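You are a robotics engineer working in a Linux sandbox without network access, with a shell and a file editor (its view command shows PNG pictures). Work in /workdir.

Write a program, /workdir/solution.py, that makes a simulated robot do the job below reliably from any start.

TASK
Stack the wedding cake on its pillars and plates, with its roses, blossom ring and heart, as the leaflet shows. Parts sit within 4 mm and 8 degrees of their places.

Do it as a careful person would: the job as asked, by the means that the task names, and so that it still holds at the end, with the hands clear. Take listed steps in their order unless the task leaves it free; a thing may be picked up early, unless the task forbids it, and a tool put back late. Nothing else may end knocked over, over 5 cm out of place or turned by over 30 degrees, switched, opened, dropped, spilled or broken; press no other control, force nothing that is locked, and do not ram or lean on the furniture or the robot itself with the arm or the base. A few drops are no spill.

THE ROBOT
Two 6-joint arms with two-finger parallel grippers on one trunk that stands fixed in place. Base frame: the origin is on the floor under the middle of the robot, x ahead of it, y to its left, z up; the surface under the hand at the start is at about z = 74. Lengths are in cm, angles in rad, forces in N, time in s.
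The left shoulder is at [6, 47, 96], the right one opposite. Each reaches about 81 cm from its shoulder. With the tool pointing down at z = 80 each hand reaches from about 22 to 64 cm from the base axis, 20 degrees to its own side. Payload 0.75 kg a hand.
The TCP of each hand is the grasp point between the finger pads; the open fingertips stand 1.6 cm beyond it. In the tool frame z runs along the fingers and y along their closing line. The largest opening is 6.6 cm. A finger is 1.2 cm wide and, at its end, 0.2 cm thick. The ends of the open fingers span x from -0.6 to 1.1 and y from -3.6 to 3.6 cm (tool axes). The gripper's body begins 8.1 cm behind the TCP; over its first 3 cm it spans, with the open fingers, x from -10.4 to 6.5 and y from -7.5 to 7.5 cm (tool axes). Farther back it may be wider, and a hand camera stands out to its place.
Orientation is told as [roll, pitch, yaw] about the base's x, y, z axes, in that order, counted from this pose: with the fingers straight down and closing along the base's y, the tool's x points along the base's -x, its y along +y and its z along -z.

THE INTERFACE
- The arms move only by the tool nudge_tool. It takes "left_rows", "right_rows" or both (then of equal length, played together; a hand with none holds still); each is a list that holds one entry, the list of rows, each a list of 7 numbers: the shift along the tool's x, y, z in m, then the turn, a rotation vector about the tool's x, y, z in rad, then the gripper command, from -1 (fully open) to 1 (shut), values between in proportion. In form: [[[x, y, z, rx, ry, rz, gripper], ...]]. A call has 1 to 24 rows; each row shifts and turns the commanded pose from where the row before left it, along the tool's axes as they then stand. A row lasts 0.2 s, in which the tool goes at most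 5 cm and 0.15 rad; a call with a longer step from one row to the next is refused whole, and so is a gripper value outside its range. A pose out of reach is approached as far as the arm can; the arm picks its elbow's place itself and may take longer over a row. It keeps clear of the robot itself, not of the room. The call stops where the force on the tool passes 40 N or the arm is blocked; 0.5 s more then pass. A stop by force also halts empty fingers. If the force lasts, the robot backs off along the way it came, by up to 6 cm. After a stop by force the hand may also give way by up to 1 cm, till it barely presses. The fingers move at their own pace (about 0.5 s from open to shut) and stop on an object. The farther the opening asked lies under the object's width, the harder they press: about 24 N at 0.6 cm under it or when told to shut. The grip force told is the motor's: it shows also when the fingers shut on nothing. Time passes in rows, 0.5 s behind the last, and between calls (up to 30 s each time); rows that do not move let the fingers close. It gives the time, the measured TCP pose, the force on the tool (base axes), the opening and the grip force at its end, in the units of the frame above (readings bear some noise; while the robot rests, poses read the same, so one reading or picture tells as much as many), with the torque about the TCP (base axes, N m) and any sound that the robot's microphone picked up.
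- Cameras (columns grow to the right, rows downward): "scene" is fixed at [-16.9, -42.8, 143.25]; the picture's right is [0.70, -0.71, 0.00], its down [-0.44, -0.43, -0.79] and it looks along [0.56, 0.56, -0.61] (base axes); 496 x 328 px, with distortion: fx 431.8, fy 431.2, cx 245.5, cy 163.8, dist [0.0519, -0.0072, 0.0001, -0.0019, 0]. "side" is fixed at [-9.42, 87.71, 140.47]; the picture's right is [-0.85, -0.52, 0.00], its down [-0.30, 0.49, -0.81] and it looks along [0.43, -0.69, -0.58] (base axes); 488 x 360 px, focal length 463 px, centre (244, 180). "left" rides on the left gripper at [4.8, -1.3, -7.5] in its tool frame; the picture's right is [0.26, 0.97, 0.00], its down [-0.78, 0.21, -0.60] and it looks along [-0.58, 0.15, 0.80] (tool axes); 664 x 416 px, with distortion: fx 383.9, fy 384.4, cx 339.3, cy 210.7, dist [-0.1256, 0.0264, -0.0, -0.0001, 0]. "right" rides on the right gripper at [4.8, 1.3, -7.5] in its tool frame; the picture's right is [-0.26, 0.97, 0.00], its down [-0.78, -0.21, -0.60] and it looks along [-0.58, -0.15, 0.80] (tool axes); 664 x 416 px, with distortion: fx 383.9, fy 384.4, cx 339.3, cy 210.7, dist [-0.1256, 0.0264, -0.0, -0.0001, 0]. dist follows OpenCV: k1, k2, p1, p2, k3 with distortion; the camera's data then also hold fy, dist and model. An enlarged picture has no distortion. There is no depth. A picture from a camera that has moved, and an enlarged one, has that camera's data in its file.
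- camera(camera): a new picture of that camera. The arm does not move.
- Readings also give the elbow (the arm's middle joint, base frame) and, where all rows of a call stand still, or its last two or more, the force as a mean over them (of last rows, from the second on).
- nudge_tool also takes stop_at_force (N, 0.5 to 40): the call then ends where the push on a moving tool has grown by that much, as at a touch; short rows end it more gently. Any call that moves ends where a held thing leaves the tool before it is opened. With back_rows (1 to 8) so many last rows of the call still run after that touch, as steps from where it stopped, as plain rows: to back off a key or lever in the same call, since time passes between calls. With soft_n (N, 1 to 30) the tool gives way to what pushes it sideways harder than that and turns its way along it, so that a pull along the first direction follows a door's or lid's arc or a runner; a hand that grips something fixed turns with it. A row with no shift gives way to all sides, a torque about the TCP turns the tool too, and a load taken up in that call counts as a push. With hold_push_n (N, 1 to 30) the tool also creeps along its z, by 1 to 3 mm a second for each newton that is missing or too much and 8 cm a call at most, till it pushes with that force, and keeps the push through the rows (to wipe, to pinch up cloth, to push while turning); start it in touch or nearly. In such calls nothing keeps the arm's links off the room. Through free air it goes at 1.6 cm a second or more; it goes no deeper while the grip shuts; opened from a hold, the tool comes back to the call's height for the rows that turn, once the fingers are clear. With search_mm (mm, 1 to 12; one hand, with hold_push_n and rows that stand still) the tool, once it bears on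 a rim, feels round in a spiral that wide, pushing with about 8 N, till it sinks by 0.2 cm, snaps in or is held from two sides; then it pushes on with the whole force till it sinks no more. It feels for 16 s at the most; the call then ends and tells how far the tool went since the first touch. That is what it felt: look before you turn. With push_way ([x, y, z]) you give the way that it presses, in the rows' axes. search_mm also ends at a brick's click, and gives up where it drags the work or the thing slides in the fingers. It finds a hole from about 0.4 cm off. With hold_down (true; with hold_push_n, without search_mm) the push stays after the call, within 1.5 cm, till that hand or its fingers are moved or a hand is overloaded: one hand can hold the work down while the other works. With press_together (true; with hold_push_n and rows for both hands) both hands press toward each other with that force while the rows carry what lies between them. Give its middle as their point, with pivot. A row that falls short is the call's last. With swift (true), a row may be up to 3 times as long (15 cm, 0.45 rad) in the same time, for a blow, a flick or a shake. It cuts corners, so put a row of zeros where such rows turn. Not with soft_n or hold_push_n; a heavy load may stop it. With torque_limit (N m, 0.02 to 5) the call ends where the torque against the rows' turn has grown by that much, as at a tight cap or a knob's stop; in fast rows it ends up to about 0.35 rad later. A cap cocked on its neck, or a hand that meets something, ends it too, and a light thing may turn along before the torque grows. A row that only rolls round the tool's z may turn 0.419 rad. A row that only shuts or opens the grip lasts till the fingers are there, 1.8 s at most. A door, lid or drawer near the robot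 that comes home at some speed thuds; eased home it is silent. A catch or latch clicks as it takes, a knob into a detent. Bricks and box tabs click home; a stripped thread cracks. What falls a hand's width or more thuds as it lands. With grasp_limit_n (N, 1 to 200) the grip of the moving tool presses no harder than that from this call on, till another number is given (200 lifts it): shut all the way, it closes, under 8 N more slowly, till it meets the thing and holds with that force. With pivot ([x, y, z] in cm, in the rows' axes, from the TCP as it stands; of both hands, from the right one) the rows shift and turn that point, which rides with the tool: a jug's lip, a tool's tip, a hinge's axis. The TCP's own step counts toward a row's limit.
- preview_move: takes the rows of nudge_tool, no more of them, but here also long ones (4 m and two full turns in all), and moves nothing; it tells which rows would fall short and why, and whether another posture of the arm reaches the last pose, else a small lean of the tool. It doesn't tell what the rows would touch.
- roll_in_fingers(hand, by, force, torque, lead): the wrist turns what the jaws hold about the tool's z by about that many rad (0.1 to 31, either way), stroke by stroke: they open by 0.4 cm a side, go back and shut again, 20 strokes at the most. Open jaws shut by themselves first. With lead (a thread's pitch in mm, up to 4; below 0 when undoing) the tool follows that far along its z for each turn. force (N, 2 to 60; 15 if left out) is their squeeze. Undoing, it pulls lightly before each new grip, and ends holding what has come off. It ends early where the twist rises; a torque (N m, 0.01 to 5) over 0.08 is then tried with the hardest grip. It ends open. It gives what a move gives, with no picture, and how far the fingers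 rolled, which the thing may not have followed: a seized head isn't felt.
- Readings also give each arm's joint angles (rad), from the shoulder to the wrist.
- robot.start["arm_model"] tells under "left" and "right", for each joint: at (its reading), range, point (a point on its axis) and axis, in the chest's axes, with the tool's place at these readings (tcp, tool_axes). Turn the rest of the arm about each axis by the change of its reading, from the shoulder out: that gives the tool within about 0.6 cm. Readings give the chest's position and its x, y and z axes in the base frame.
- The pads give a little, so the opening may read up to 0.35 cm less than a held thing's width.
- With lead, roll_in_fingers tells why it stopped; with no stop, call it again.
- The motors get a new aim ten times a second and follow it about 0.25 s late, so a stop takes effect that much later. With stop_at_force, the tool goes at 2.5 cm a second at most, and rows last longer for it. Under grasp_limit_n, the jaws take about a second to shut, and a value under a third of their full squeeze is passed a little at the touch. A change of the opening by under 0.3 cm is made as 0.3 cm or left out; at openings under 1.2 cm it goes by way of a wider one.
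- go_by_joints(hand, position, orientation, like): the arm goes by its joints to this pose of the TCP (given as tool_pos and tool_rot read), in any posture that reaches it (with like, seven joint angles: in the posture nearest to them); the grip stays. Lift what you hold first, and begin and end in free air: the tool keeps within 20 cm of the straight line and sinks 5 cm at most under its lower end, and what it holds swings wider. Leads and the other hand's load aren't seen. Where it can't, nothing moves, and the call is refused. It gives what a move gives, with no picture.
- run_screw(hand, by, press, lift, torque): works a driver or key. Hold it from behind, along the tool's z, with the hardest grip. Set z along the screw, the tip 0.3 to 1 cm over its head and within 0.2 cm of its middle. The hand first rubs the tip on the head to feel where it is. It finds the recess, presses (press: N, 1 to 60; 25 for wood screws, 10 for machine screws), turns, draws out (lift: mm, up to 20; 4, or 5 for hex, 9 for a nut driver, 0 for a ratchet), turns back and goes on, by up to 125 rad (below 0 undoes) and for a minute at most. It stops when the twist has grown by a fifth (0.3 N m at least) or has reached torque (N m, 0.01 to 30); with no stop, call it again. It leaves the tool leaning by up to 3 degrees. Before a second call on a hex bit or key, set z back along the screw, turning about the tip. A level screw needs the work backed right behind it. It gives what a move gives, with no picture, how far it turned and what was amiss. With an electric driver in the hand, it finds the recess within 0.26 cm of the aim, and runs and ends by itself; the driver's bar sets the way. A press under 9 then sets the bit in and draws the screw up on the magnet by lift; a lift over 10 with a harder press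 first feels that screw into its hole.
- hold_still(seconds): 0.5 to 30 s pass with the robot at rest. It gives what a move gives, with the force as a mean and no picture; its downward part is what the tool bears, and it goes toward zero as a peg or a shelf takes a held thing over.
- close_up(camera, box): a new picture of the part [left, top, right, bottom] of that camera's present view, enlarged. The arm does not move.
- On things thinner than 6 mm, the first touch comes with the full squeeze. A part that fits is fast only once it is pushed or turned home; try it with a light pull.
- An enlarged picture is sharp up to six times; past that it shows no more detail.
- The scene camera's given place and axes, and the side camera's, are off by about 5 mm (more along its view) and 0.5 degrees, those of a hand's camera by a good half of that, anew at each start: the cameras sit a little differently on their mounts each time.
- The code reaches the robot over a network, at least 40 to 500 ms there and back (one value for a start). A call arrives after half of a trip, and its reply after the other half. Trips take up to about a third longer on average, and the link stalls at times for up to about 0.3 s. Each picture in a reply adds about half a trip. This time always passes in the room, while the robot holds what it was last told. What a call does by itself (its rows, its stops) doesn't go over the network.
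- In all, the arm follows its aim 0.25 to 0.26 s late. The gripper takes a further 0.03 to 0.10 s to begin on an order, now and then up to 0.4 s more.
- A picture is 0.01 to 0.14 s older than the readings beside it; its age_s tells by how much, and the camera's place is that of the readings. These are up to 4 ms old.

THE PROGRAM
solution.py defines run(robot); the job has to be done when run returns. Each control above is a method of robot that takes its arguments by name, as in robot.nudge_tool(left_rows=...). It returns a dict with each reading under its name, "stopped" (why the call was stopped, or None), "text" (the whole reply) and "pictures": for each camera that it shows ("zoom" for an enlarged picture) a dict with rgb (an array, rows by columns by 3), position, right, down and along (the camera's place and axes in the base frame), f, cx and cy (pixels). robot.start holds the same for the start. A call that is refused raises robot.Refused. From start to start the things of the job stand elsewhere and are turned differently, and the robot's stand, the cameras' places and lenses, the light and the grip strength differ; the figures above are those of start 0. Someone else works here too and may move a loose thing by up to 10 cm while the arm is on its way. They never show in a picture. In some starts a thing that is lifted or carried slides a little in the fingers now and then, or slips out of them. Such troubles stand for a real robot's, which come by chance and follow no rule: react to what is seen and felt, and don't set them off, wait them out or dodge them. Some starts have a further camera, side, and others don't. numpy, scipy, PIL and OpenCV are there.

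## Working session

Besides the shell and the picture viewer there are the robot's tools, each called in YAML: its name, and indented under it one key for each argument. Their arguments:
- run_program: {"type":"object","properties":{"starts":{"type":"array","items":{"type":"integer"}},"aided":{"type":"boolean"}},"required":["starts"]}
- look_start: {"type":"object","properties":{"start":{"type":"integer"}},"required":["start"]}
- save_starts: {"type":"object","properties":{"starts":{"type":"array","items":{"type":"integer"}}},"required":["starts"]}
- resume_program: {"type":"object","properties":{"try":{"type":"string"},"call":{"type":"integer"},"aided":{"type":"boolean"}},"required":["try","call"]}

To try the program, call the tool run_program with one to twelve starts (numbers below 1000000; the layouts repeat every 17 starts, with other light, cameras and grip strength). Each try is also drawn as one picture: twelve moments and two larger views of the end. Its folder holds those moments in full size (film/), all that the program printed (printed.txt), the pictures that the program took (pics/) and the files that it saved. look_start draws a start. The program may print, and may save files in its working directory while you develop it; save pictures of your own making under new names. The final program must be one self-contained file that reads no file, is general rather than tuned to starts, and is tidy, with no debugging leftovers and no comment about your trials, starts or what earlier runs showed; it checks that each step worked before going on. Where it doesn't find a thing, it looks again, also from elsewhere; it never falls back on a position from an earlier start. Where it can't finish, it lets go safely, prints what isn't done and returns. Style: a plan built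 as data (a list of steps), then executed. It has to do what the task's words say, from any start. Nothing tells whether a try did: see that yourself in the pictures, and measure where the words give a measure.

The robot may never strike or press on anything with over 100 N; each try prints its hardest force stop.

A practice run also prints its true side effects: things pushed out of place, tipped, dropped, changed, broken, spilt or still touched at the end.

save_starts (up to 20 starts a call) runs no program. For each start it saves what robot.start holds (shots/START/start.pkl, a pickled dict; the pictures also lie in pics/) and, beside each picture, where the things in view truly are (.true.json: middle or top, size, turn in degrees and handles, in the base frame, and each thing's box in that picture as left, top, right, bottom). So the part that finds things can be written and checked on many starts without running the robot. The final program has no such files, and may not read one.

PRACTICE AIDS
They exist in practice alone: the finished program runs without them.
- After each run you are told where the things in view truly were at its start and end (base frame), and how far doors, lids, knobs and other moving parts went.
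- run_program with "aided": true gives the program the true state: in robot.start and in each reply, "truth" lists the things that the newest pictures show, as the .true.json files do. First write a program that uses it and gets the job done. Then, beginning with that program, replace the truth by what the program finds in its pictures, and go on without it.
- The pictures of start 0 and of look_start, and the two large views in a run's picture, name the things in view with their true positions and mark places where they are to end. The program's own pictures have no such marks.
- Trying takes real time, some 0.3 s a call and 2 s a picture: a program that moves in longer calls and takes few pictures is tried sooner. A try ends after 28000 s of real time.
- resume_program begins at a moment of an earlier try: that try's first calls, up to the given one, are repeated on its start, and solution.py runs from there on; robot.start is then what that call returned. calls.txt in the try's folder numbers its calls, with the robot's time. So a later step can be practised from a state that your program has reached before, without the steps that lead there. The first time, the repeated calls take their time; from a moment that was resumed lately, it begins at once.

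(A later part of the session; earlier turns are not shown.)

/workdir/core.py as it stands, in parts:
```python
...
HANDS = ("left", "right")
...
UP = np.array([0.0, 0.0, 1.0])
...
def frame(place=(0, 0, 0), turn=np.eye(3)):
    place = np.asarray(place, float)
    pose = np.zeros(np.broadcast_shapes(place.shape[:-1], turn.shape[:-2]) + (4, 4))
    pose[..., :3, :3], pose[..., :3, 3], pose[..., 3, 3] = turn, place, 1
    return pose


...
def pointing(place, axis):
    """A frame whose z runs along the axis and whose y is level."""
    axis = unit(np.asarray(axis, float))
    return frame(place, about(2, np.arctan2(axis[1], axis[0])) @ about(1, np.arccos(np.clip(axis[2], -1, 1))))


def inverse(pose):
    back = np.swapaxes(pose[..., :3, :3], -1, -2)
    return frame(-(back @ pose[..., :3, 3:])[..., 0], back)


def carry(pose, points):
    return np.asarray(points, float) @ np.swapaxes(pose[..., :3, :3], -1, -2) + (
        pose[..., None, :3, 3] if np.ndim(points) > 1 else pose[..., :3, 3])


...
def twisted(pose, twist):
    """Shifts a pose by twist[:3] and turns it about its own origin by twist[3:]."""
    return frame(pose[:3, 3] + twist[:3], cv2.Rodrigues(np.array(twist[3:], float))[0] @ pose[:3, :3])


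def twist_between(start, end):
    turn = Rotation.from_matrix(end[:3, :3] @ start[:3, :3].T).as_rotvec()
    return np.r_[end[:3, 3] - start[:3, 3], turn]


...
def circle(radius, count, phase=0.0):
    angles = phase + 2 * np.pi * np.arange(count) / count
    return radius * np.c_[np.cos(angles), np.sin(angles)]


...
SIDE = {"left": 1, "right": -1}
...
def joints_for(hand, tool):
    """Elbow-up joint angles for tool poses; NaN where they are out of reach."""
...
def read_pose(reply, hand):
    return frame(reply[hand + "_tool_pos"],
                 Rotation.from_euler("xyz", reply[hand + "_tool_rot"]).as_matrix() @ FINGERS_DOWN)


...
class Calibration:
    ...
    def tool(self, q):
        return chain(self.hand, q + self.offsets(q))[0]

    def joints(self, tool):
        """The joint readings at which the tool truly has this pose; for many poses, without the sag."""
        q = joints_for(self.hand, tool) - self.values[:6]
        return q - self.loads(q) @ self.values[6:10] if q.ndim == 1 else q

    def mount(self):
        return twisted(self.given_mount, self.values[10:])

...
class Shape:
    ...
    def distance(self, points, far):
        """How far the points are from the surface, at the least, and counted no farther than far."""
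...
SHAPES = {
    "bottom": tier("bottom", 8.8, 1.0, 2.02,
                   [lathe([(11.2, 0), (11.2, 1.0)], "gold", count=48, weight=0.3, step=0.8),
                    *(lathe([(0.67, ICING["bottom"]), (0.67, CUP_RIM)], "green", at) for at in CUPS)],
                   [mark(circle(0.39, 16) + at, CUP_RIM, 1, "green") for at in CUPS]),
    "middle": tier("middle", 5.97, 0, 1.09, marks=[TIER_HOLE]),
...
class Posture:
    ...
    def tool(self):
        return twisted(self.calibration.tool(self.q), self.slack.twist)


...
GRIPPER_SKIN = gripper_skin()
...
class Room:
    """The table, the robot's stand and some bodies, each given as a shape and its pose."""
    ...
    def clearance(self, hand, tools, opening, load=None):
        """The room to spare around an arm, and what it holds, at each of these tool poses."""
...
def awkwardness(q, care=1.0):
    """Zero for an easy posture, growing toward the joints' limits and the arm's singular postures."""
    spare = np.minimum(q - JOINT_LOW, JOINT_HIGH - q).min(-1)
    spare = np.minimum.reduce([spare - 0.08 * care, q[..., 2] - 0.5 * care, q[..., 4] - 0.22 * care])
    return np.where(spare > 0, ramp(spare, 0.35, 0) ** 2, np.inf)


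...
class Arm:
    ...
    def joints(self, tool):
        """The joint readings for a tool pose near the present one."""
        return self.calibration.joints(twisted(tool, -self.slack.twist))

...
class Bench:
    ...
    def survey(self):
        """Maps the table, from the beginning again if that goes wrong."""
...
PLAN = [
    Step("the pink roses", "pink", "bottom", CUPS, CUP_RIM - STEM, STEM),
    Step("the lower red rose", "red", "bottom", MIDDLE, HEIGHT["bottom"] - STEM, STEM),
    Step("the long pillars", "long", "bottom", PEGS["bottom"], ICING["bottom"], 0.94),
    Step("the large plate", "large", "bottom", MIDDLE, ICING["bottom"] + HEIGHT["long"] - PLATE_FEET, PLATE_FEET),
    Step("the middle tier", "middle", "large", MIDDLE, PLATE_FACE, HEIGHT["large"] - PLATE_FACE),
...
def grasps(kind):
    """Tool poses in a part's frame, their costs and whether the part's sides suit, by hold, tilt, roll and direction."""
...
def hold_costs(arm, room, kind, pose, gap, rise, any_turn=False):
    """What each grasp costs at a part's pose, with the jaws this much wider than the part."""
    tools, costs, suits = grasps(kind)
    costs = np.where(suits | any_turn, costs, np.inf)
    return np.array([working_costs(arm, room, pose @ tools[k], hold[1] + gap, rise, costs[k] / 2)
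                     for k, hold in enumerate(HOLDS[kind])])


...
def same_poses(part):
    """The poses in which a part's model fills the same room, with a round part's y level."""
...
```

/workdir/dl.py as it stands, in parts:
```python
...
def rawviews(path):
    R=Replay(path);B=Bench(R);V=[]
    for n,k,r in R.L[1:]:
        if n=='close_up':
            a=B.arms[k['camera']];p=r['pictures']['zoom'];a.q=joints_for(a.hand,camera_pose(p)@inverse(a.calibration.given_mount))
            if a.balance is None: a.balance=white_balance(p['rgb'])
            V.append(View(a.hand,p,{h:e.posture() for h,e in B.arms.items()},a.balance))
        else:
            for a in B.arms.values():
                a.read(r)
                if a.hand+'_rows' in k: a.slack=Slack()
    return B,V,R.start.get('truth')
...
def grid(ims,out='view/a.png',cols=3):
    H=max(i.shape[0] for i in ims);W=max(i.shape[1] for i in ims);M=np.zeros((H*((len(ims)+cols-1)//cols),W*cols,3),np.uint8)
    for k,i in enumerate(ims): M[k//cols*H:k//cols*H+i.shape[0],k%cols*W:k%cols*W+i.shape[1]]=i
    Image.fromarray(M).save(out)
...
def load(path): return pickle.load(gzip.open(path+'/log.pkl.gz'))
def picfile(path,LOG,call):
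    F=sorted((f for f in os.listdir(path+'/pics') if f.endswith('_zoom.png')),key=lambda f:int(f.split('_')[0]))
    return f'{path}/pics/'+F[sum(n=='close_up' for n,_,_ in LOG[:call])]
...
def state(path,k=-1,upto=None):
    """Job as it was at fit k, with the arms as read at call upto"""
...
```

```bash
cd /workdir; cat > t43.py <<'EOF'
from dl import *
import collections,re,itertools
O=pickle.load(open('runs/021_start29/prev.pkl','rb'))
O=[o for o in O if 'body' in o[4] or 'every' in o[4]]
bad=np.array(["body" in o[4] for o in O])
pts=GRIPPER_SKIN[:,:3]+np.outer(GRIPPER_SKIN[:,3],[0,3,0])
PP=np.array([carry(o[1],pts)*[1,SIDE[o[0]],1] for o in O])
def box(P,x,y,z): return np.linalg.norm(np.maximum(P-[x,y,z],0),axis=-1).min(-1)
res=[]
for x,y,z in itertools.product((14,15,16,17,18),(55,57,59,61,63),(80,82,84,86,88)):
    d1=box(PP,x,y,z)
    for zc in (92,96,100):
        d2=np.hypot(np.hypot(PP[...,0]-6,PP[...,1]-47),np.maximum(PP[...,2]-zc,0)).min(-1)
        for m1,m2 in itertools.product(np.arange(0.5,6,0.5),np.arange(7,13,0.5)):
            p=(d1<m1)|(d2<m2);res.append((4*(bad&~p).sum()+(p&~bad).sum(),(bad&~p).sum(),(p&~bad).sum(),x,y,z,m1,zc,m2))
res.sort();print(np.array(res[:8]))
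# front only
front=np.array([o[1][0,3]>21.5 for o in O]);print(front.sum(),(bad&front).sum())
d1=box(PP,17,58,83);d2=np.hypot(np.hypot(PP[...,0]-6,PP[...,1]-47),np.maximum(PP[...,2]-96,0)).min(-1)
for k in np.flatnonzero(front&((d1<2.5)|(d2<11)|bad)): print(int(bad[k]),'%.1f %.1f'%(d1[k],d2[k]),O[k][1][:3,3],re.findall(r'short by ([\d.]+)',O[k][4])[:1],end=' | ')
EOF
python t43.py
```

```text
[[45.   5.  25.  18.  61.  82.   1.  92.  10. ]
 [46.   7.  18.  15.  59.  80.   4.  92.  10. ]
 [46.   7.  18.  15.  61.  82.   2.5 92.  10. ]
 [46.   9.  10.  16.  61.  82.   1.5 92.  10. ]
 [46.   9.  10.  17.  61.  82.   1.  92.  10. ]
 [48.   4.  32.  18.  61.  82.   1.  92.  10.5]
 [49.   6.  25.  15.  59.  80.   4.  92.  10.5]
 [49.   6.  25.  15.  61.  82.   2.5 92.  10.5]]
362 15
0 1.8 17.7 [27.05 33.16 76.37] [] | 0 2.4 14.2 [26.33 64.73 78.36] [] | 0 2.4 11.2 [23.78 52.07 80.46] [] | 0 1.6 11.1 [22.44 34.4  82.91] [] | 0 2.0 18.2 [25.93 29.33 77.92] [] | 0 2.3 13.9 [28.99 58.4  81.18] [] | 0 2.9 10.5 [24.54 48.72 80.35] [] | 1 0.5 15.0 [24.75 57.71 77.3 ] ['2.5'] | 0 1.7 19.4 [22.3  33.17 77.37] [] | 0 1.5 14.1 [24.72 49.8  77.3 ] [] | 0 1.2 10.6 [24.52 48.34 77.85] [] | 0 14.3 9.5 [22.9  53.25 98.65] [] | 0 4.7 10.5 [24.67 53.07 83.97] [] | 0 7.3 10.8 [26.64 45.85 89.04] [] | 1 2.2 15.0 [22.25 66.69 78.13] ['0.4'] | 1 2.0 9.0 [21.98 47.37 81.43] ['0.7'] | 1 1.1 9.0 [23.   47.86 79.21] ['2.5'] | 1 1.6 22.7 [23.67 24.81 78.63] ['0.9'] | 0 1.1 11.8 [23.91 50.35 76.36] [] | 0 1.2 12.0 [27.71 47.35 76.9 ] [] | 0 8.2 10.8 [21.9  59.66 91.58] [] | 0 1.7 14.2 [26.58 62.17 82.12] [] | 0 4.1 9.2 [23.7  39.37 84.81] [] | 0 3.6 11.0 [26.16 49.96 84.82] [] | 0 1.9 10.9 [24.97 48.74 77.73] [] | 1 1.3 9.3 [21.58 39.26 81.62] ['1.5'] | 0 2.2 21.4 [23.85 26.88 80.47] [] | 0 1.7 11.1 [32.31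 48.21 83.39] [] | 0 5.6 9.9 [23.38 52.34 86.58] [] | 1 1.7 9.0 [22.12 50.07 81.36] ['1.3'] | 0 2.0 16.2 [25.54 51.39 77.76] [] | 1 1.3 8.8 [21.91 46.25 80.4 ] ['1.8'] | 0 1.8 15.6 [28.83 36.11 80.78] [] | 0 2.3 12.3 [23.35 65.68 81.78] [] | 0 4.9 8.9 [23.12 45.82 86.48] [] | 0 3.1 10.9 [23.   39.68 81.64] [] | 0 1.3 13.3 [23.58 55.55 77.05] [] | 0 1.0 8.4 [27.06 42.42 79.93] [] | 0 2.4 16.2 [21.55 34.5  84.2 ] [] | 1 5.4 7.7 [21.83 61.03 88.26] ['1.7'] | 0 12.7 8.2 [27.29 52.3  93.55] [] | 1 4.4 10.4 [30.44 50.14 85.35] ['0.4'] | 0 1.0 11.2 [ 24.98 -49.86  77.16] [] | 0 2.1 13.0 [ 23.83 -41.91  76.9 ] [] | 1 2.9 7.9 [ 22.65 -44.75  81.66] ['1.2'] | 1 0.8 16.2 [ 24.77 -62.3   76.62] ['2.3'] | 1 1.6 9.5 [ 22.22 -39.97  81.47] ['1.4'] | 1 2.6 9.8 [ 25.97 -50.62  80.93] ['0.4'] | 0 1.3 18.9 [ 23.44 -24.19  77.11] [] | 0 2.3 17.4 [ 26.16 -32.23  81.88] [] | 0 1.7 13.3 [ 24.11 -38.12  81.81] [] | 1 1.6 9.8 [ 21.66 -39.35  82.07] ['0.7'] | 0 1.6 14.2 [ 26.13 -30.1   81.64] [] | 0 1.7 12.2 [ 24.62 -54.3   79.11] [] | 0 1.6 17.9 [ 23.33 -23.81  77.9 ] [] | 0 1.6 9.2 [ 27.43 -35.74  81.68] [] | 0 2.9 10.6 [ 26.95 -30.74  83.34] [] | 
```

```bash
cd /workdir; cat > t44.py <<'EOF'
import re,glob,numpy as np,sys
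np.set_printoptions(precision=1,suppress=True,linewidth=200)
G=[];S=[]
for f in sorted(sum((glob.glob(a+'/notes.txt') for a in sys.argv[1:]),[])):
    last=''
    for l in open(f):
        if 'PICK' in l: last=l.split()[2]
        m=re.search(r'(glide|settle \d+) \[(.*)\]',l)
        if m:
            v=np.array(m.group(2).split(),float);n=np.linalg.norm(v[:3]);(G if 'glide' in l else S).append(n)
            if n>(6 if 'glide' in l else 2.5) and 'start29' not in f: print(f[5:17],last,l.strip())
print(np.percentile(G,[50,90,99]),np.percentile(S,[50,90,99]))
EOF
python t44.py 'runs/019*' 'runs/020*' | tail -40; grep -n "PICK short" -A8 runs/020_start18/notes.txt | tail -32 | cut -c1-200
```

```text
019_start1/n middle 407      glide [ 3.14  4.58  2.35  0.89 -0.9  -0.22]
019_start1/n heart 779      glide [-3.6  -0.76 -7.67 -0.42  0.51 -0.08]
019_start1/n heart 818      glide [-1.78 -1.5  -6.52 -0.29  0.11 -0.11]
019_start1/n heart 874      glide [-2.59 -1.64 -7.14 -0.44  0.57  0.11]
019_start1/n heart 948      glide [-2.16 -1.38 -7.53 -0.4   0.14 -0.11]
019_start1/n heart 986      glide [-3.33 -1.79 -7.32 -0.76  0.53  0.49]
019_start1/n heart 1101      glide [-3.4  -0.78 -7.99 -0.57  0.51  0.32]
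019_start1/n heart 1137      glide [-6.67  4.23 -6.43 -0.17 -0.06  1.63]
019_start1/n heart 1219      glide [-2.86 -2.09 -5.07 -0.45  0.07  0.77]
019_start1/n heart 1268      glide [-4.54  1.13 -5.17 -0.59  0.54  0.21]
019_start10/ large 377      settle 2 [-0.08  1.88  1.8 ]
019_start10/ large 397      glide [-1.26 -0.42 -6.1  -0.3   0.26  0.28]
019_start3/n red 214      settle 6 [-0.08 -1.55 -2.71]
019_start5/n long 305      glide [-0.45 -0.89 -6.47 -0.04  0.21 -0.1 ]
019_start7/n large 422      settle 2 [-0.07  1.33  2.97]
019_start7/n short 640      settle 5 [ 0.18 -0.23 -2.63]
019_start7/n top 707      glide [ 1.17 -2.09  5.64  0.58 -0.07 -0.39]
019_start7/n ring 751      glide [-0.14  0.31 -7.49  0.78  0.44 -0.03]
019_start7/n ring 768      glide [ 0.55 -0.39 -7.41  0.77  0.55  0.09]
019_start7/n ring 785      glide [ 0.46 -0.88 -8.14  0.83  0.56 -0.09]
019_start7/n ring 802      glide [ 0.47 -0.58 -8.9   0.77  0.56 -0.11]
019_start7/n ring 861      glide [ 0.17 -0.38 -6.46  0.58  0.39 -0.15]
019_start9/n short 568      glide [-1.69  1.25 -9.61  1.08  0.26 -0.35]
019_start9/n top 635      glide [-0.17 -1.59  9.67 -1.06 -0.23 -0.05]
019_start9/n heart 732      glide [ 1.23  0.14  6.01 -0.35  0.14  0.17]
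020_start18/ short 582      settle 7 [0.45 1.44 4.12]
020_start18/ short 583      glide [ -0.91  -9.   -20.09  -1.63   1.02  -0.18]
020_start18/ short 586      glide [ 0.01  4.62 10.76  0.46 -0.47  0.65]
020_start25/ middle 381      glide [ 1.55 -0.33  6.94 -0.18 -0.77  0.04]
020_start25/ short 549      settle 2 [ 1.21 -0.25  2.61]
020_start28/ long 334      settle 2 [-0.23 -1.5  -2.53]
020_start28/ short 577      settle 4 [-0.32  0.1  -2.79]
020_start30/ long 342      settle 4 [ 0.65 -0.1  -2.58]
020_start30/ ring 718      glide [ 0.25 -0.38 -6.37  0.5   0.45  0.07]
020_start32/ heart 739      glide [-3.51 -3.5   4.13 -0.53  0.2  -0.06]
020_start33/ top 671      settle 5 [-0.51 -0.47 -3.24]
[1.7 3.6 8.7] [1.  1.8 2.9]
273-500    fit#90 3 bot 0.28/3 lar 0.53/4 mid 0.72/46 sho 0.75/39 moved [ 0.04 -0.18  0.5  -0.31  0.23 -0.85] slack [-0.06 -1.14 -1.6   0.12  0.12  0.02]
274-500    fit#91 3 bot 0.28/3 lar 0.53/4 mid 0.72/46 sho 0.75/39 moved [-0.01 -0.02  0.03 -0.38  0.03 -0.67] slack [-0.07 -1.19 -1.57  0.13  0.11  0.  ]
--
285:512 PICK short left [39.04 32.82 74.84] lean 0 tilt 30  spot 1 gap 1.6
286-514    fit#95 1 sho 0.72/17 moved [-2.93 -2.2  -0.26 -1.12  0.65 -0.15] slack [ 0.17  0.13  1.48  0.1  -0.05  0.  ]
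287-515      glide [ 0.53  1.82 -1.11  0.21  0.2  -0.11]
288-517      settle 3 [0.38 0.11 0.14]
289-518      glide [ 0.57  0.99  0.93 -0.02 -0.33  0.11]
290-519   shut 1.72
291-520      glide [ 0.3   0.38  1.46 -0.01 -0.11 -0.03]
292-528    fit#96 3 mid 0.73/39 sho 0.76/32 moved [ 1.66 -0.22 -2.79  0.52  1.44  0.2 ] slack [ 0.68 -1.19 -1.89  0.19  0.02 -0.07]
293-528    fit#97 3 mid 0.73/39 sho 0.76/32 moved [ 0.02  0.   -0.01  0.55  0.01  0.89] slack [ 0.69 -1.25 -1.92  0.2   0.02 -0.08]
--
304:539 PICK short left [39.17 -4.83 74.85] lean 0 tilt 30  spot 2 gap 1.6
305-543    fit#101 1 sho 0.71/19 moved [ 2.57 -0.43 -0.1  -0.73 -1.21 -0.  ] slack [-0.15  0.02  0.59  0.06  0.11 -0.  ]
306-544      glide [-0.67 -0.41 -0.14 -0.24  0.26  0.49]
307-545      settle 2 [-0.36  0.67  0.07]
308-546      glide [-1.27  0.19 -0.12  0.05  0.08 -0.04]
309-547   shut 1.76
310-548      glide [ 0.22  0.81  1.79 -0.08 -0.19  0.17]
311-557    fit#102 3 mid 0.71/38 sho 0.74/35 moved [ 2.05 -0.08 -3.17  0.19  1.26 -0.24] slack [-0.07 -1.12 -2.2  -0.02  0.05 -0.36]
312-557    fit#103 3 mid 0.71/38 sho 0.74/35 moved [ 0.    0.   -0.01 -0.04  0.   -0.06] slack [ 0.04 -1.14 -2.19 -0.    0.07 -0.37]
--
323:571 PICK short right [55.6   1.28 74.97] lean 91 tilt 54  spot 3 gap 1.6
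324-575    fit#107 1 sho 0.70/16 moved [ 1.36  0.29 -0.62  2.08 -8.58 -0.95] slack [-0.12 -0.03  0.9  -0.01  0.03  0.01]
325-576      glide [-2.29 -3.69 -2.22 -0.48  0.25 -0.12]
326-582      settle 7 [0.45 1.44 4.12]
327-583      glide [ -0.91  -9.   -20.09  -1.63   1.02  -0.18]
328-584   shut 0.0
329-586      glide [ 0.01  4.62 10.76  0.46 -0.47  0.65]
330-586 TROUBLE a part (short) is not where it should be [55.6   1.28 74.97]  ['execute', 'advance', 'pick']
331-608    fit#108 7 bot 0.64/49 rig 0.14/115 lar 0.57/4 top 0.21/92 moved [ 0.33  0.12 -1.5   0.23  0.09 -0.58] slack [ 0.53 -1.03  3.48 -0.08  0.01  0.09]
```

```bash
cd /workdir; tail -n 30 runs/020_start18/notes.txt | cut -c1-220; cat t42.py; cat t16.py
```

```text
1136 TROUBLE no hand can take a part for the short pillars ['execute', 'advance']
1138 EVERYWHERE
1182    fit#125 18 bot 0.52/286 lar 0.56/20 mid 0.70/23 sho 0.57/6 moved [ 0.33  0.12 -1.5   0.23  0.09 -0.58] slack [0. 0. 0. 0. 0. 0.]
1182    fit#126 18 bot 0.52/285 lar 0.56/20 mid 0.62/24 lef 0.69/276 rig 0.63/244 moved [-1.08 -7.42 -0.06 -0.02  0.01 -1.57] slack [ 5.9  -1.67  2.56 -0.15  0.29  0.11]
1189 FOUND [('short', array([52.5 ,  0.86, 74.89]), 89), ('heart', array([44.15, -1.7 , 75.4 ]), 88)] missing []
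1189 TROUBLE no hand can take a part for the short pillars ['execute', 'advance']
1191 EVERYWHERE
1235    fit#127 18 bot 0.52/285 lar 0.56/19 mid 0.71/24 sho 0.57/6 moved [ 0.33  0.12 -1.5   0.23  0.09 -0.58] slack [0. 0. 0. 0. 0. 0.]
1235    fit#128 18 bot 0.51/284 lar 0.56/20 mid 0.61/24 lef 0.67/275 rig 0.63/244 moved [-1.05 -7.57 -0.03 -0.01  0.01 -1.56] slack [ 5.82 -1.81  2.72 -0.23  0.33  0.02]
1249 FOUND [('short', array([52.47,  0.89, 74.91]), 89), ('heart', array([44.2 , -1.82, 75.7 ]), 92)] missing []
1249 TROUBLE no hand can take a part for the short pillars ['execute', 'advance']
1251 EVERYWHERE
1295    fit#129 18 bot 0.52/285 lar 0.55/20 mid 0.70/23 sho 0.59/6 moved [ 0.33  0.12 -1.5   0.23  0.09 -0.58] slack [0. 0. 0. 0. 0. 0.]
1295    fit#130 18 bot 0.51/285 lar 0.53/20 mid 0.50/24 lef 0.66/273 rig 0.63/243 moved [-1.25 -7.21 -0.07 -0.07 -0.01 -1.54] slack [ 5.82 -1.47  2.59 -0.27  0.27  0.04]
1302 FOUND [('ring', array([27.19, 39.02, 74.82]), 2), ('heart', array([44.11, -1.72, 75.52]), 89)] missing []
1302 TROUBLE no hand can take a part for the short pillars ['execute', 'advance']
1304 EVERYWHERE
1348    fit#131 18 bot 0.53/283 lar 0.57/20 mid 0.69/24 sho 0.57/6 moved [ 0.33  0.12 -1.5   0.23  0.09 -0.58] slack [0. 0. 0. 0. 0. 0.]
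1348    fit#132 18 bot 0.51/283 lar 0.56/20 mid 0.60/24 lef 0.66/275 rig 0.61/245 moved [-1.19 -7.46 -0.05 -0.01  0.   -1.57] slack [ 5.88 -1.7   2.67 -0.22  0.28  0.09]
1375 FOUND [('ring', array([27.2 , 39.  , 74.81]), 2), ('short', array([52.47,  0.86, 74.88]), 89)] missing ['heart']
1375 TROUBLE no hand can take a part for the short pillars ['execute', 'advance']
1377 EVERYWHERE
1421    fit#133 18 bot 0.52/286 lar 0.56/20 mid 0.69/23 sho 0.59/6 moved [ 0.33  0.12 -1.5   0.23  0.09 -0.58] slack [0. 0. 0. 0. 0. 0.]
1421    fit#134 18 bot 0.51/285 lar 0.55/20 mid 0.61/24 lef 0.67/275 rig 0.60/245 moved [-0.86 -7.36 -0.06 -0.03  0.01 -1.51] slack [ 1.29 -0.85  0.89 -0.19  0.06  0.03]
1448 FOUND [('ring', array([27.18, 39.  , 74.81]), 2), ('short', array([52.51,  0.89, 74.88]), 89)] missing ['heart']
1448 TROUBLE no hand can take a part for the short pillars ['execute', 'advance']
1450 EVERYWHERE
1494    fit#135 18 bot 0.53/284 lar 0.56/20 mid 0.70/23 sho 0.57/6 moved [ 0.33  0.12 -1.5   0.23  0.09 -0.58] slack [0. 0. 0. 0. 0. 0.]
1494    fit#136 18 bot 0.52/284 lar 0.56/20 mid 0.60/24 lef 0.68/275 rig 0.63/245 moved [-1.04 -7.45 -0.06 -0.01  0.02 -1.54] slack [ 1.1  -1.06  1.1  -0.19  0.06  0.02]
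1528 FOUND [('ring', array([27.19, 39.01, 74.81]), 2), ('short', array([57.08,  0.86, 74.95]), 90)] missing ['heart']
from dl import *
for f in('25','31'):
    path,k,call,goal,hand,held=pickle.load(open('/tmp/route%s.pkl'%f,'rb'));J=state(path,k,call);a=J.arms[hand]
    if held is not None: p=[t for t in J.things if t.kind=='short' and not t.seat and t.place[0]>55][0];p.pose=held;p.holder=hand;a.held=p
    room=J.room(a)
    for m in(1.7,1.0,0.5):
        t=time.time();P=find_route(a,room,a.q,goal,[m]);print(f,m,P is not None and len(P),round(time.time()-t,1))
        if P is not None: T=np.array([a.calibration.tool(q) for q in P]);print(np.c_[T[:,:3,3],room.clearance(hand,T,a.opening,a.held)][np.r_[0:len(P)-6:4,len(P)-6:len(P)]].T.round(1));break
print(chain('left',np.r_[0,ALOFT,0])[0])
from dl import *
for s in map(int,sys.argv[1:]):
    things,V,T=pickle.load(open(f'/tmp/p{s}.pkl','rb'));B=Bench(Replay(f'runs/013_start{s}'));B.things=things;B.cake=things[0];B.unknown=[];o=[];t0=time.time()
    for h in HANDS: B.arms[h].calibration=V[0].postures[h].calibration
    sup={'bottom':B.cake}
    for st in PLAN:
        seats={k:sup[st.support].pose@frame([*p,st.height]) for k,p in enumerate(st.spots)}
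        if st.kind=='heart': seats[0]=seats[0]@standing((0,0,0),np.pi/2)
        while seats:
            parts=[t for t in things if t.kind==st.kind and t.seat is None];H=choose_handling(B,st,parts,seats)
            if H is None and st.kind=='heart': H=choose_handling(B,replace(st,any_turn=True),parts,seats);o+=['ANYTURN']*bool(H)
            H=H or choose_handling(B,st,parts,{})
            if H is None: o.append(f'!!{st.kind}NONE{parts[0].place.round().tolist()}');p=parts[0];k=list(seats)[0]
            else:
                p,k=H.part,H.spot or 0;o+=['RELAY w%.1f'%H.width]*(H.spot is None);g=H.grasp;o.append('%s%s%d%s%s'%(st.kind[:3],H.arm.hand[0].upper(),round(np.degrees(np.arccos(min(1,-g[2,2])))),'^' if g[2,0]>0.01 else '','n' if H.gap<1 else ''))
            if H and (os.environ.get('PARK') or H.spot is None):
                a=H.arm;old=p.pose;p.pose=inverse(H.grasp);p.holder=a.hand;a.held=p;a.opening=H.width;t1=time.time();on=onward_test(B,replace(st,any_turn=st.kind=='heart'),seats.values());T=parking(B,a,on)
                o.append('[%s %.1fs]'%(None if T is None else ((T@p.pose)[:3,3].round().astype(int).tolist(),round(lean_of(T@p.pose)*57),bool(on((T@p.pose)[None])[0])),time.time()-t1));p.holder=a.held=None;a.opening=6.6
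            p.pose=seats.pop(k);p.seat=1;sup[st.kind]=p
    print(s,B.cake.place[:2].round(),'%.0fs'%(time.time()-t0),' '.join(o))
```

View /workdir/runs/020_start18/film.png

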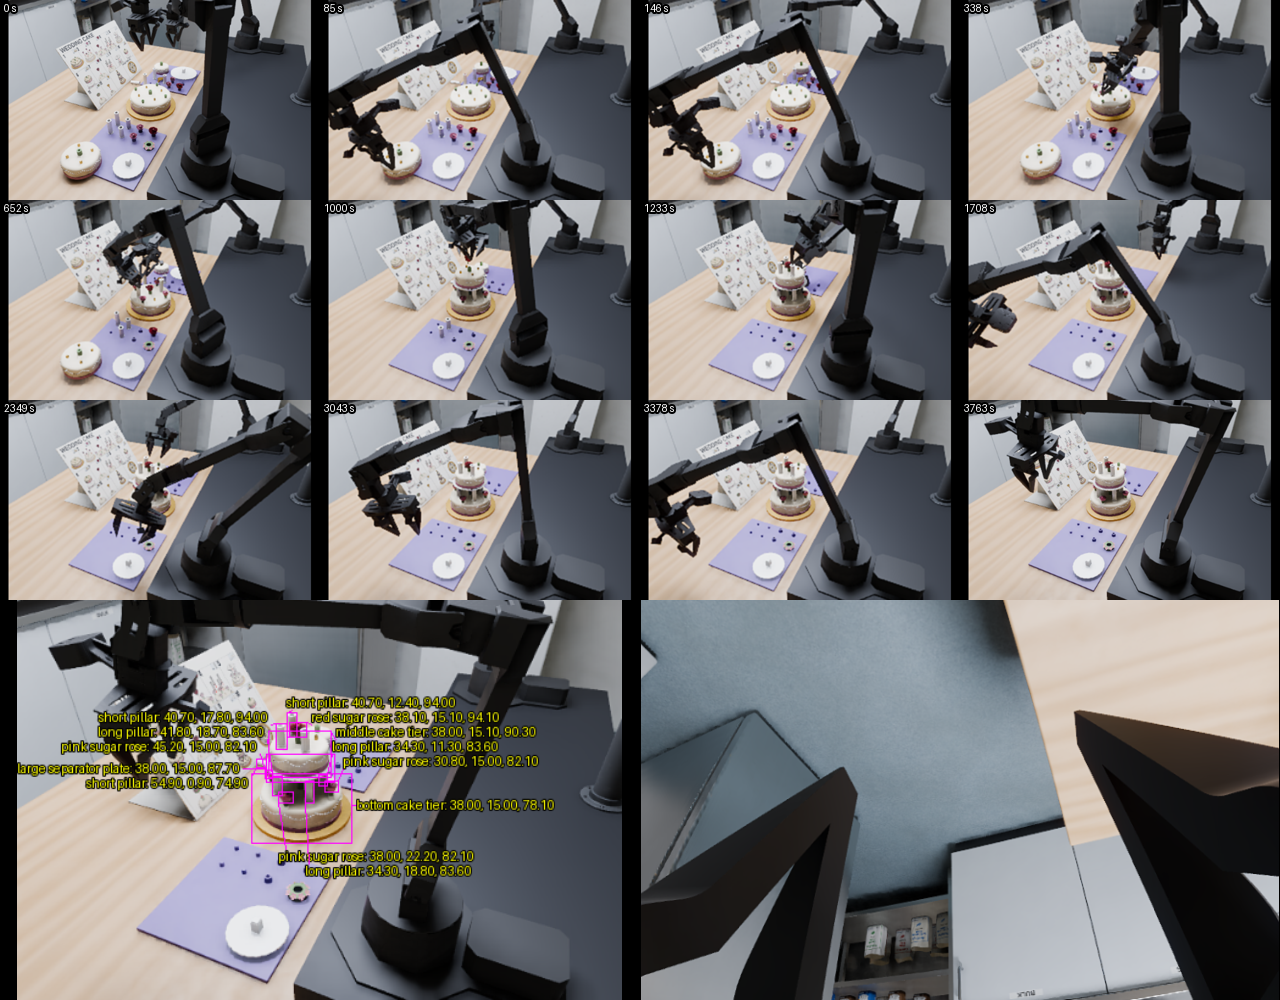

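```bash
cd /workdir; cat > t45.py <<'EOF'
from dl import *
path='runs/020_start18';J=state(path,107,575);p=[t for t in J.things if t.kind=='short' and not t.seat][0];print(p.pose,[(t.kind,t.place) for t in J.things if t.kind in('leaflet','right tray','bottom')])
st=PLAN[6]
for dx in(0,1.5,3):
    p.pose=pointing([55.6+dx,1.2,74.99],[-1,-0.15 if dx==0 else 0,0]);print('dx',dx)
    for h,a in J.arms.items():
        room=J.room(a,alone=True)
        for pose in same_poses(p):
            tools=pose@grasps('short')[0];aw=awkwardness(a.calibration.joints(tools),0.5);ok=np.isfinite(aw)&np.isfinite(grasps('short')[1])
            sp=np.full(ok.shape,-9.);sp[ok]=room.clearance(h,tools[ok],2.7);c=hold_costs(a,room,'short',pose,0.9,3.0)
            print(h,ok.sum(),(sp>0.04).sum(),np.isfinite(c).sum(),np.sort(sp.ravel())[-3:],[np.unravel_index(k,ok.shape) for k in np.argsort(sp.ravel())[-1:]])
EOF
python t45.py | sed 's/np.int64//g'
```

```text
[[ 0.17  0.16 -0.97 55.74]
 [ 0.04 -0.99 -0.16  1.31]
 [-0.98 -0.01 -0.17 74.91]
 [ 0.    0.    0.    1.  ]] [('bottom', array([37.83, 15.  , 74.03])), ('right tray', array([ 37.89, -11.86,  73.98])), ('leaflet', array([57.35,  4.4 , 73.97]))]
dx 0
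left 103 0 0 [-0.74 -0.58 -0.51] [((1), (4), (1), (1))]
left 43 0 0 [-1.09 -1.09 -0.72] [((0), (7), (1), (21))]
right 98 10 10 [0.37 0.38 0.38] [((1), (4), (0), (0))]
right 42 0 0 [0.02 0.03 0.03] [((0), (8), (1), (1))]
dx 1.5
left 101 2 1 [-0.24  0.24  0.25] [((0), (4), (1), (0))]
left 42 0 0 [-2.6  -2.49 -1.05] [((1), (9), (0), (0))]
right 85 4 1 [0.05 0.06 0.06] [((1), (5), (0), (23))]
right 30 0 0 [0.02 0.03 0.03] [((0), (8), (1), (1))]
dx 3
left 91 0 0 [-1.27 -1.13 -1.1 ] [((0), (2), (1), (0))]
left 37 0 0 [-3.25 -3.22 -3.09] [((1), (8), (1), (22))]
right 70 0 0 [0.   0.01 0.01] [((1), (4), (0), (23))]
right 24 0 0 [-0.28 -0.27 -0.27] [((0), (8), (1), (2))]
```

```bash
cd /workdir; cat > t46.py <<'EOF'
from dl import *
for path,a,b in(('runs/019_start4',376,382),('runs/020_start32',377,383),('runs/020_start27',0,0),('runs/020_start30',0,0)):
    L=load(path)[0]
    if not a:
        a=int([l for l in open(path+'/notes.txt') if 'PICK middle' in l][0].split()[0]);a=[k for k in range(a,a+20) if L[k][1].get('grasp_limit_n')==200 and L[k][1].get('left_rows',L[k][1].get('right_rows'))[0][0][6]==1][0]-1;b=a+5
    print(path)
    for k in range(a,b):
        n,kw,r=L[k]
        for h in HANDS:
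            if h+'_rows' in kw:
                rows=np.array(kw[h+'_rows'][0]);print(k,h,len(rows),'t %.1f'%r['t'],np.array(r[h+'_tool_pos']),np.array(r[h+'_tool_rot']),r[h+'_gripper_width'],r[h+'_gripper_force'],r.get('heard'),'step',np.linalg.norm(rows[:12,:3],axis=1).round(3)*100,'turn',np.linalg.norm(rows[:12,3:6],axis=1))
EOF
python t46.py; grep -n "PICK middle" runs/019_start4/notes.txt runs/020_start32/notes.txt runs/020_start27/notes.txt runs/020_start30/notes.txt; grep -A12 "PICK middle" runs/020_start32/notes.txt | grep -i "found\|trouble" | cut -c1-200
```

```text
runs/019_start4
376 left 8 t 875.7 [38.31 48.21 81.46] [-0.03 -0.25  1.45] 3.2 0.0 None step [0.3 0.3 0.3 0.3 0.3 0.3 0.  0. ] turn [0. 0. 0. 0. 0. 0. 0. 0.]
377 left 2 t 877.0 [38.29 48.23 81.43] [-0.02 -0.25  1.45] 1.51 19.9 None step [0. 0.] turn [0. 0.]
378 left 9 t 879.5 [38.05 48.36 83.98] [-0.02 -0.25  1.45] 1.51 19.9 None step [1.3 0.6 0.4 0.4 0.4 0.4 0.4 0.  0. ] turn [0.03 0.   0.   0.   0.   0.   0.   0.   0.  ]
379 right 24 t 885.1 [ 40.19 -52.33 107.62] [ 0.03 -0.24 -0.15] 6.6 0.0 None step [2.1 2.8 3.8 3.7 3.7 3.6 3.6 3.5 3.5 3.4 3.4 3.3] turn [0.04 0.06 0.08 0.08 0.09 0.09 0.09 0.09 0.09 0.09 0.09 0.09]
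380 left 24 t 888.2 [36.3  36.83 90.07] [-0.02 -0.26  0.96] 0.0 16.3 None step [1.4 0.7 1.8 2.  1.9 1.9 1.9 1.9 1.9 1.9 1.9 1.9] turn [0.06 0.03 0.07 0.07 0.07 0.07 0.07 0.07 0.07 0.07 0.07 0.07]
runs/020_start32
377 left 8 t 848.3 [48.78 40.31 83.44] [-0.09 -0.25 -1.24] 3.19 0.0 None step [0.2 1.8 1.6 0.4 0.2 0.2 0.  0. ] turn [0.   0.03 0.03 0.   0.   0.   0.   0.  ]
378 left 8 t 850.6 [48.75 40.56 83.24] [-0.11 -0.24 -1.24] 3.19 0.1 None step [2.1 0.5 1.7 0.5 0.2 0.2 0.  0. ] turn [0.03 0.01 0.03 0.   0.   0.   0.   0.  ]
379 left 7 t 852.7 [48.89 40.05 81.5 ] [-0.1  -0.24 -1.24] 3.19 0.1 None step [0.4 0.4 0.4 0.4 0.4 0.  0. ] turn [0. 0. 0. 0. 0. 0. 0.]
380 left 2 t 854.0 [48.9  40.04 81.47] [-0.09 -0.24 -1.25] 1.54 33.2 None step [0. 0.] turn [0. 0.]
381 left 9 t 857.1 [48.84 40.06 84.25] [-0.09 -0.24 -1.25] 0.0 26.0 None step [2.1 0.7 0.5 0.4 0.4 0.4 0.4 0.  0. ] turn [0.04 0.01 0.   0.   0.   0.   0.   0.   0.  ]
runs/020_start27
411 left 7 t 1106.6 [51.49 43.85 81.38] [ 0.14 -0.2   1.63] 3.2 0.0 None step [0.4 0.4 0.4 0.4 0.4 0.  0. ] turn [0. 0. 0. 0. 0. 0. 0.]
412 left 2 t 1108.1 [51.45 43.89 81.34] [ 0.14 -0.2   1.63] 1.5 33.2 None step [0. 0.] turn [0. 0.]
413 left 9 t 1111.0 [51.27 43.98 83.79] [ 0.15 -0.2   1.63] 1.5 32.9 None step [2.1 0.7 0.5 0.4 0.4 0.4 0.4 0.  0. ] turn [0.03 0.01 0.   0.   0.   0.   0.   0.   0.  ]
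414 right 23 t 1116.7 [ 40.16 -52.39 107.75] [ 0.01 -0.25 -0.15] 6.6 0.0 None step [2.6 3.  4.1 4.  3.9 3.9 3.8 3.7 3.6 3.5 3.4 3.3] turn [0.01 0.02 0.03 0.03 0.03 0.03 0.03 0.03 0.03 0.02 0.02 0.02]
415 left 24 t 1122.5 [ 40.22   8.69 102.56] [-0.03 -0.22 -0.58] 1.5 32.7 None step [1.5 0.7 1.8 1.8 1.8 1.8 1.8 1.8 1.8 1.8 2.  1.8] turn [0.08 0.04 0.1  0.1  0.1  0.1  0.1  0.1  0.1  0.1  0.1  0.1 ]
runs/020_start30
390 left 8 t 952.0 [46.67 43.82 81.78] [ 0.05 -0.29 -2.03] 3.21 0.0 None step [0.3 0.3 0.3 0.3 0.3 0.3 0.  0. ] turn [0. 0. 0. 0. 0. 0. 0. 0.]
391 left 2 t 953.4 [46.65 43.78 81.74] [ 0.05 -0.29 -2.03] 1.54 33.1 None step [0. 0.] turn [0. 0.]
392 left 9 t 956.1 [46.42 43.63 84.39] [ 0.04 -0.31 -2.04] 1.54 33.4 None step [1.8 0.6 0.5 0.4 0.4 0.4 0.4 0.  0. ] turn [0.03 0.01 0.   0.   0.   0.   0.   0.   0.  ]
393 right 23 t 961.5 [ 40.63 -52.23 107.84] [ 0.02 -0.25 -0.16] 6.59 0.0 None step [2.4 3.  4.  4.  3.9 3.8 3.7 3.7 3.6 3.5 3.4 3.3] turn [0.01 0.02 0.03 0.03 0.03 0.03 0.02 0.02 0.02 0.02 0.02 0.02]
394 left 24 t 967.2 [ 38.3    6.58 100.46] [ 0.04 -0.3  -2.62] 1.54 32.2 None step [1.4 0.7 1.5 1.9 1.9 1.9 1.9 1.9 1.9 1.9 1.9 1.8] turn [0.01 0.   0.02 0.03 0.03 0.03 0.03 0.03 0.03 0.03 0.04 0.03]
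runs/019_start4/notes.txt:207:369 PICK middle left [38.57 48.04 74.84] lean 0 tilt 15  spot 0 gap 1.6
runs/019_start4/notes.txt:225:403 PICK middle left [36.8  40.02 74.86] lean 0 tilt 15  spot 0 gap 1.6
runs/020_start32/notes.txt:207:373 PICK middle left [48.49 40.42 74.64] lean 5 tilt 15  spot 0 gap 1.6
runs/020_start32/notes.txt:223:403 PICK middle left [48.47 40.36 74.64] lean 5 tilt 15  spot 0 gap 1.6
runs/020_start27/notes.txt:204:404 PICK middle left [51.57 44.15 74.74] lean 6 tilt 15  spot 0 gap 1.6
runs/020_start30/notes.txt:204:384 PICK middle left [46.19 44.22 74.85] lean 0 tilt 15  spot 0 gap 1.6
```

```bash
cd /workdir; grep -n "PICK\|TROUBLE\|FOUND\|SET DOWN\|JAM\|SURVEY\|NOT" runs/020_start31/notes.txt | cut -c1-230 | head -50; python - <<'EOF'
from dl import *
T,_=pickle.load(open('runs/020_start31/survey.pkl','rb'))
for t in T: print(t.kind,t.place,t.pose[:3,2],round(t.score,2))
EOF
```

```text
1:74 SURVEY missing [] [44.58  9.73 74.01] 0.7884241224943782
2:74 PICK pink right [42.15 -5.22 74.81] lean 0 tilt 30  spot 2 gap 1.6
24:105 PICK pink left [39.82 27.21 74.84] lean 0 tilt 30  spot 0 gap 1.6
43:135 PICK pink right [ 40.93 -11.53  74.83] lean 0 tilt 30  spot 3 gap 1.6
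65:164 PICK pink left [40.02 32.38 74.83] lean 0 tilt 30  spot 1 gap 1.6
84:196 PICK red right [35.36 -6.2  74.92] lean 0 tilt 42  spot 0 gap 1.6
109:236 PICK long right [ 50.14 -10.31  74.83] lean 0 tilt 42  spot 3 gap 1.6
131:272 PICK long left [49.98 26.61 74.84] lean 0 tilt 30  spot 0 gap 1.6
150:301 PICK long left [49.1  30.11 74.84] lean 0 tilt 30  spot 1 gap 1.6
172:335 PICK long right [53.11 -4.25 74.85] lean 1 tilt 30  spot 2 gap 1.6
194:373 PICK large right [ 38.36 -22.39  74.86] lean 0 tilt 42  spot 0 gap 1.6
213:407 PICK middle left [53.88 45.62 74.84] lean 0 tilt 15  spot 0 gap 1.6
235:445 PICK red left [34.18 27.31 74.89] lean 0 tilt 30  spot 0 gap 1.6
257:476 PICK short right [45.42 -9.94 74.82] lean 0 tilt 42  spot 3 gap 1.6
279:509 PICK short right [46.17 -6.55 74.84] lean 0 tilt 30  spot 2 gap 1.6
301:538 PICK short left [44.98 26.82 74.85] lean 0 tilt 30  spot 0 gap 1.6
323:569 PICK short left [54.12 24.21 74.84] lean 1 tilt 30  spot 1 gap 1.6
325:571 TROUBLE a part (short) is not where it should be [54.12 24.21 74.84]  ['execute', 'advance', 'pick']
327:590 FOUND [('pink', array([44.45, 16.93, 80.52]), 1), ('short', array([56.92, 19.35, 74.99]), 91)] missing []
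328:590 PICK short left [56.92 19.35 74.99] lean 91 tilt 54  spot 1 gap 1.6
347:621 PICK small left [36.02 43.72 74.87] lean 0 tilt 15  spot 0 gap 1.6
369:657 PICK top right [ 51.94 -23.06  74.7 ] lean 1 tilt 0  spot None gap 1.6
376:667 SET DOWN
381:675 TROUBLE a part (top) is not where it should be [24.67 -0.19 74.2 ]  ['execute', 'advance', 'set_down']
383:698 FOUND [('short', array([41.96, 12.4 , 91.58]), 0), ('top', array([24.89, -0.32, 73.94]), 1)] missing []
384:698 PICK top left [24.89 -0.32 73.94] lean 1 tilt 15  spot 0 gap 1.6
415:748 PICK ring left [33.37 33.29 74.82] lean 2 tilt 15  spot 0 gap 1.6
437:780 PICK heart left [ 35.34 -11.8   74.91] lean 0 tilt 42  spot 0 gap 1.6
438:783 TROUBLE the left arm has no clear way ['execute', 'advance', 'pick', 'travel']
442:826 FOUND [('right tray', array([ 43.2 , -16.99,  73.98]), 0), ('heart', array([ 35.24, -11.59,  74.95]), 0)] missing []
443:826 PICK heart left [ 35.24 -11.59  74.95] lean 0 tilt 42  spot 0 gap 1.6
444:829 TROUBLE the left arm has no clear way ['execute', 'advance', 'pick', 'travel']
448:874 FOUND [('right tray', array([ 43.21, -16.98,  73.98]), 0), ('heart', array([ 35.25, -11.59,  74.94]), 0)] missing []
449:874 PICK heart left [ 35.25 -11.59  74.94] lean 0 tilt 42  spot 0 gap 1.6
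450:877 TROUBLE the left arm has no clear way ['execute', 'advance', 'pick', 'travel']
454:921 FOUND [('right tray', array([ 43.22, -16.99,  73.98]), 0), ('heart', array([ 35.25, -11.59,  74.94]), 0)] missing []
455:921 PICK heart left [ 35.25 -11.59  74.94] lean 0 tilt 42  spot 0 gap 1.6
456:924 TROUBLE the left arm has no clear way ['execute', 'advance', 'pick', 'travel']
460:968 FOUND [('right tray', array([ 43.21, -16.99,  73.98]), 0), ('heart', array([ 35.26, -11.6 ,  74.95]), 1)] missing []
461:968 PICK heart left [ 35.26 -11.6   74.95] lean 1 tilt 42  spot 0 gap 1.6
462:971 TROUBLE the left arm has no clear way ['execute', 'advance', 'pick', 'travel']
466:1014 FOUND [('right tray', array([ 43.19, -17.  ,  73.98]), 0), ('heart', array([ 35.21, -11.58,  74.94]), 0)] missing []
467:1014 PICK heart left [ 35.21 -11.58  74.94] lean 0 tilt 42  spot 0 gap 1.6
468:1017 TROUBLE the left arm has no clear way ['execute', 'advance', 'pick', 'travel']
472:1062 FOUND [('right tray', array([ 43.2 , -16.99,  73.98]), 0), ('heart', array([ 35.26, -11.58,  74.95]), 0)] missing []
473:1062 PICK heart left [ 35.26 -11.58  74.95] lean 0 tilt 42  spot 0 gap 1.6
474:1065 TROUBLE the left arm has no clear way ['execute', 'advance', 'pick', 'travel']
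478:1110 FOUND [('right tray', array([ 43.2 , -16.98,  73.98]), 0), ('heart', array([ 35.25, -11.57,  74.94]), 0)] missing []
479:1110 PICK heart left [ 35.25 -11.57  74.94] lean 0 tilt 42  spot 0 gap 1.6
480:1113 TROUBLE the left arm has no clear way ['execute', 'advance', 'pick', 'travel']
bottom [44.58  9.73 74.01] [ 0. -0.  1.] 0.63
left tray [42.6  37.41 73.97] [ 0. -0.  1.] 0.62
right tray [ 43.23 -17.04  73.98] [0. 0. 1.] 0.6
leaflet [65.54 -4.89 73.92] [-0.01 -0.    1.  ] 0.38
small [36.02 43.72 74.87] [ 0. -0.  1.] 0.69
middle [53.88 45.62 74.84] [ 0. -0.  1.] 0.67
large [ 38.36 -22.39  74.86] [-0. -0.  1.] 0.6
top [ 51.94 -23.06  74.7 ] [ 0.   -0.01  1.  ] 0.54
red [34.18 27.31 74.89] [ 0. -0.  1.] 0.36
pink [39.82 27.21 74.84] [-0. -0.  1.] 0.28
long [53.11 -4.25 74.85] [-0.01 -0.01  1.  ] 0.66
long [49.98 26.61 74.84] [-0. -0.  1.] 0.66
short [44.98 26.82 74.85] [-0.   -0.01  1.  ] 0.67
short [54.12 24.21 74.84] [ 0.   -0.01  1.  ] 0.66
red [35.36 -6.2  74.92] [0. 0. 1.] 0.26
long [ 50.14 -10.31  74.83] [-0.  0.  1.] 0.65
ring [33.37 33.29 74.82] [-0.01  0.03  1.  ] 0.69
long [49.1  30.11 74.84] [0.   0.01 1.  ] 0.64
short [46.17 -6.55 74.84] [-0.01 -0.    1.  ] 0.64
pink [ 40.93 -11.53  74.83] [0. 0. 1.] 0.2
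pink [42.15 -5.22 74.81] [-0. -0.  1.] 0.17
heart [ 35.42 -11.7   74.92] [-0.02  0.01  1.  ] 0.33
short [45.42 -9.94 74.82] [-0. -0.  1.] 0.61
pink [40.02 32.38 74.83] [ 0. -0.  1.] 0.18
```

```bash
cd /workdir; cat > t47.py <<'EOF'
from dl import *
# crops around a place in all pictures, and the arms' least clearance from it
path=sys.argv[1];kind=sys.argv[2];P=np.array(sys.argv[3].split(','),float);a,b=map(int,sys.argv[4:6]);L=load(path)[0];_,cal=pickle.load(open(path+'/survey.pkl','rb'))
room=Room([(SHAPES[kind],frame(P))]);room.bodies=room.bodies[1:];ims=[];pose={h:read_pose(L[0][2],h) for h in HANDS};op={}
for k,(n,kw,r) in enumerate(L[:b]):
    for h in HANDS:
        if h+'_rows' in kw and k>=a:
            T=[pose[h]]
            for row in kw[h+'_rows'][0]: T.append(T[-1]@frame(np.array(row[:3])*100,Rotation.from_rotvec(row[3:6]).as_matrix()))
            end=read_pose(r,h);tw=twist_between(T[-1],end);T=[cal[h][0].tool(joints_for(h,twisted(t,tw*min(1,i/2)))) for i,t in enumerate(T)]
            pts=carry(np.array(T),GRIPPER_SKIN[:,:3]+np.outer(GRIPPER_SKIN[:,3],[0,r[h+'_gripper_width'],0])).reshape(-1,3);d=SHAPES[kind].distance(pts-P,9)
            if d.min()<3.5: print(k,h,'min %.1f'%d.min(),'row',d.argmin()//len(GRIPPER_SKIN),'of',len(T),GRIPPER_SKIN[d.argmin()%len(GRIPPER_SKIN),:3])
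        if h+'_tool_pos' in r: pose[h]=read_pose(r,h)
    if n=='close_up' and k>=a:
        p=r['pictures']['zoom'];h=kw['camera'];c=cal[h][0];C=c.tool(joints_for(h,pose[h]))@c.mount();l=carry(inverse(C),P+2*UP);u=l[:2]/l[2]*p['f']+[p['cx'],p['cy']];H,W=p['rgb'][:2]
        if l[2]>0 and 0<u[0]<W and 0<u[1]<H:
            im=np.array(Image.open(picfile(path,L,k)).convert('RGB'));s=p['f']/l[2]*16;c=cv2.resize(cv2.getRectSubPix(im,(int(s),int(s)),tuple(map(float,u))),(160,160));cv2.circle(c,(80,80),3,(255,0,0));ims.append(cv2.putText(c,str(k),(4,18),0,0.6,(255,0,0),2))
grid(ims[-40:],cols=8)
EOF
python t47.py runs/020_start31 short 54.12,24.21,74.84 74 572
```

```text
273 left min 3.2 row 5 of 10 [0.81 0.14 1.6 ]
275 left min 3.3 row 3 of 6 [-0.19  0.14  1.6 ]
276 left min 2.8 row 6 of 9 [-0.4   0.39  1.05]
277 left min 2.7 row 6 of 9 [-0.4   0.39  1.05]
278 left min 1.9 row 6 of 9 [-0.61  0.63  0.5 ]
279 left min 2.2 row 2 of 3 [-0.82  0.88 -0.05]
280 left min 2.2 row 0 of 10 [-0.82  0.88 -0.05]
281 left min 2.8 row 0 of 17 [0.31 0.14 1.6 ]
304 left min 3.4 row 3 of 6 [ 1.13 -0.88 -0.05]
305 left min 3.3 row 6 of 9 [ 1.24 -1.12 -0.6 ]
306 left min 3.1 row 6 of 9 [ 1.24 -1.12 -0.6 ]
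307 left min 2.6 row 5 of 8 [ 1.57 -1.86 -2.25]
308 left min 3.1 row 0 of 3 [ 1.67 -2.11 -2.8 ]
309 left min 3.2 row 0 of 10 [ 1.67 -2.11 -2.8 ]
569 left min 2.0 row 9 of 12 [ 0.81 -0.14  1.6 ]
571 left min 2.0 row 0 of 18 [ 0.81 -0.14  1.6 ]
```

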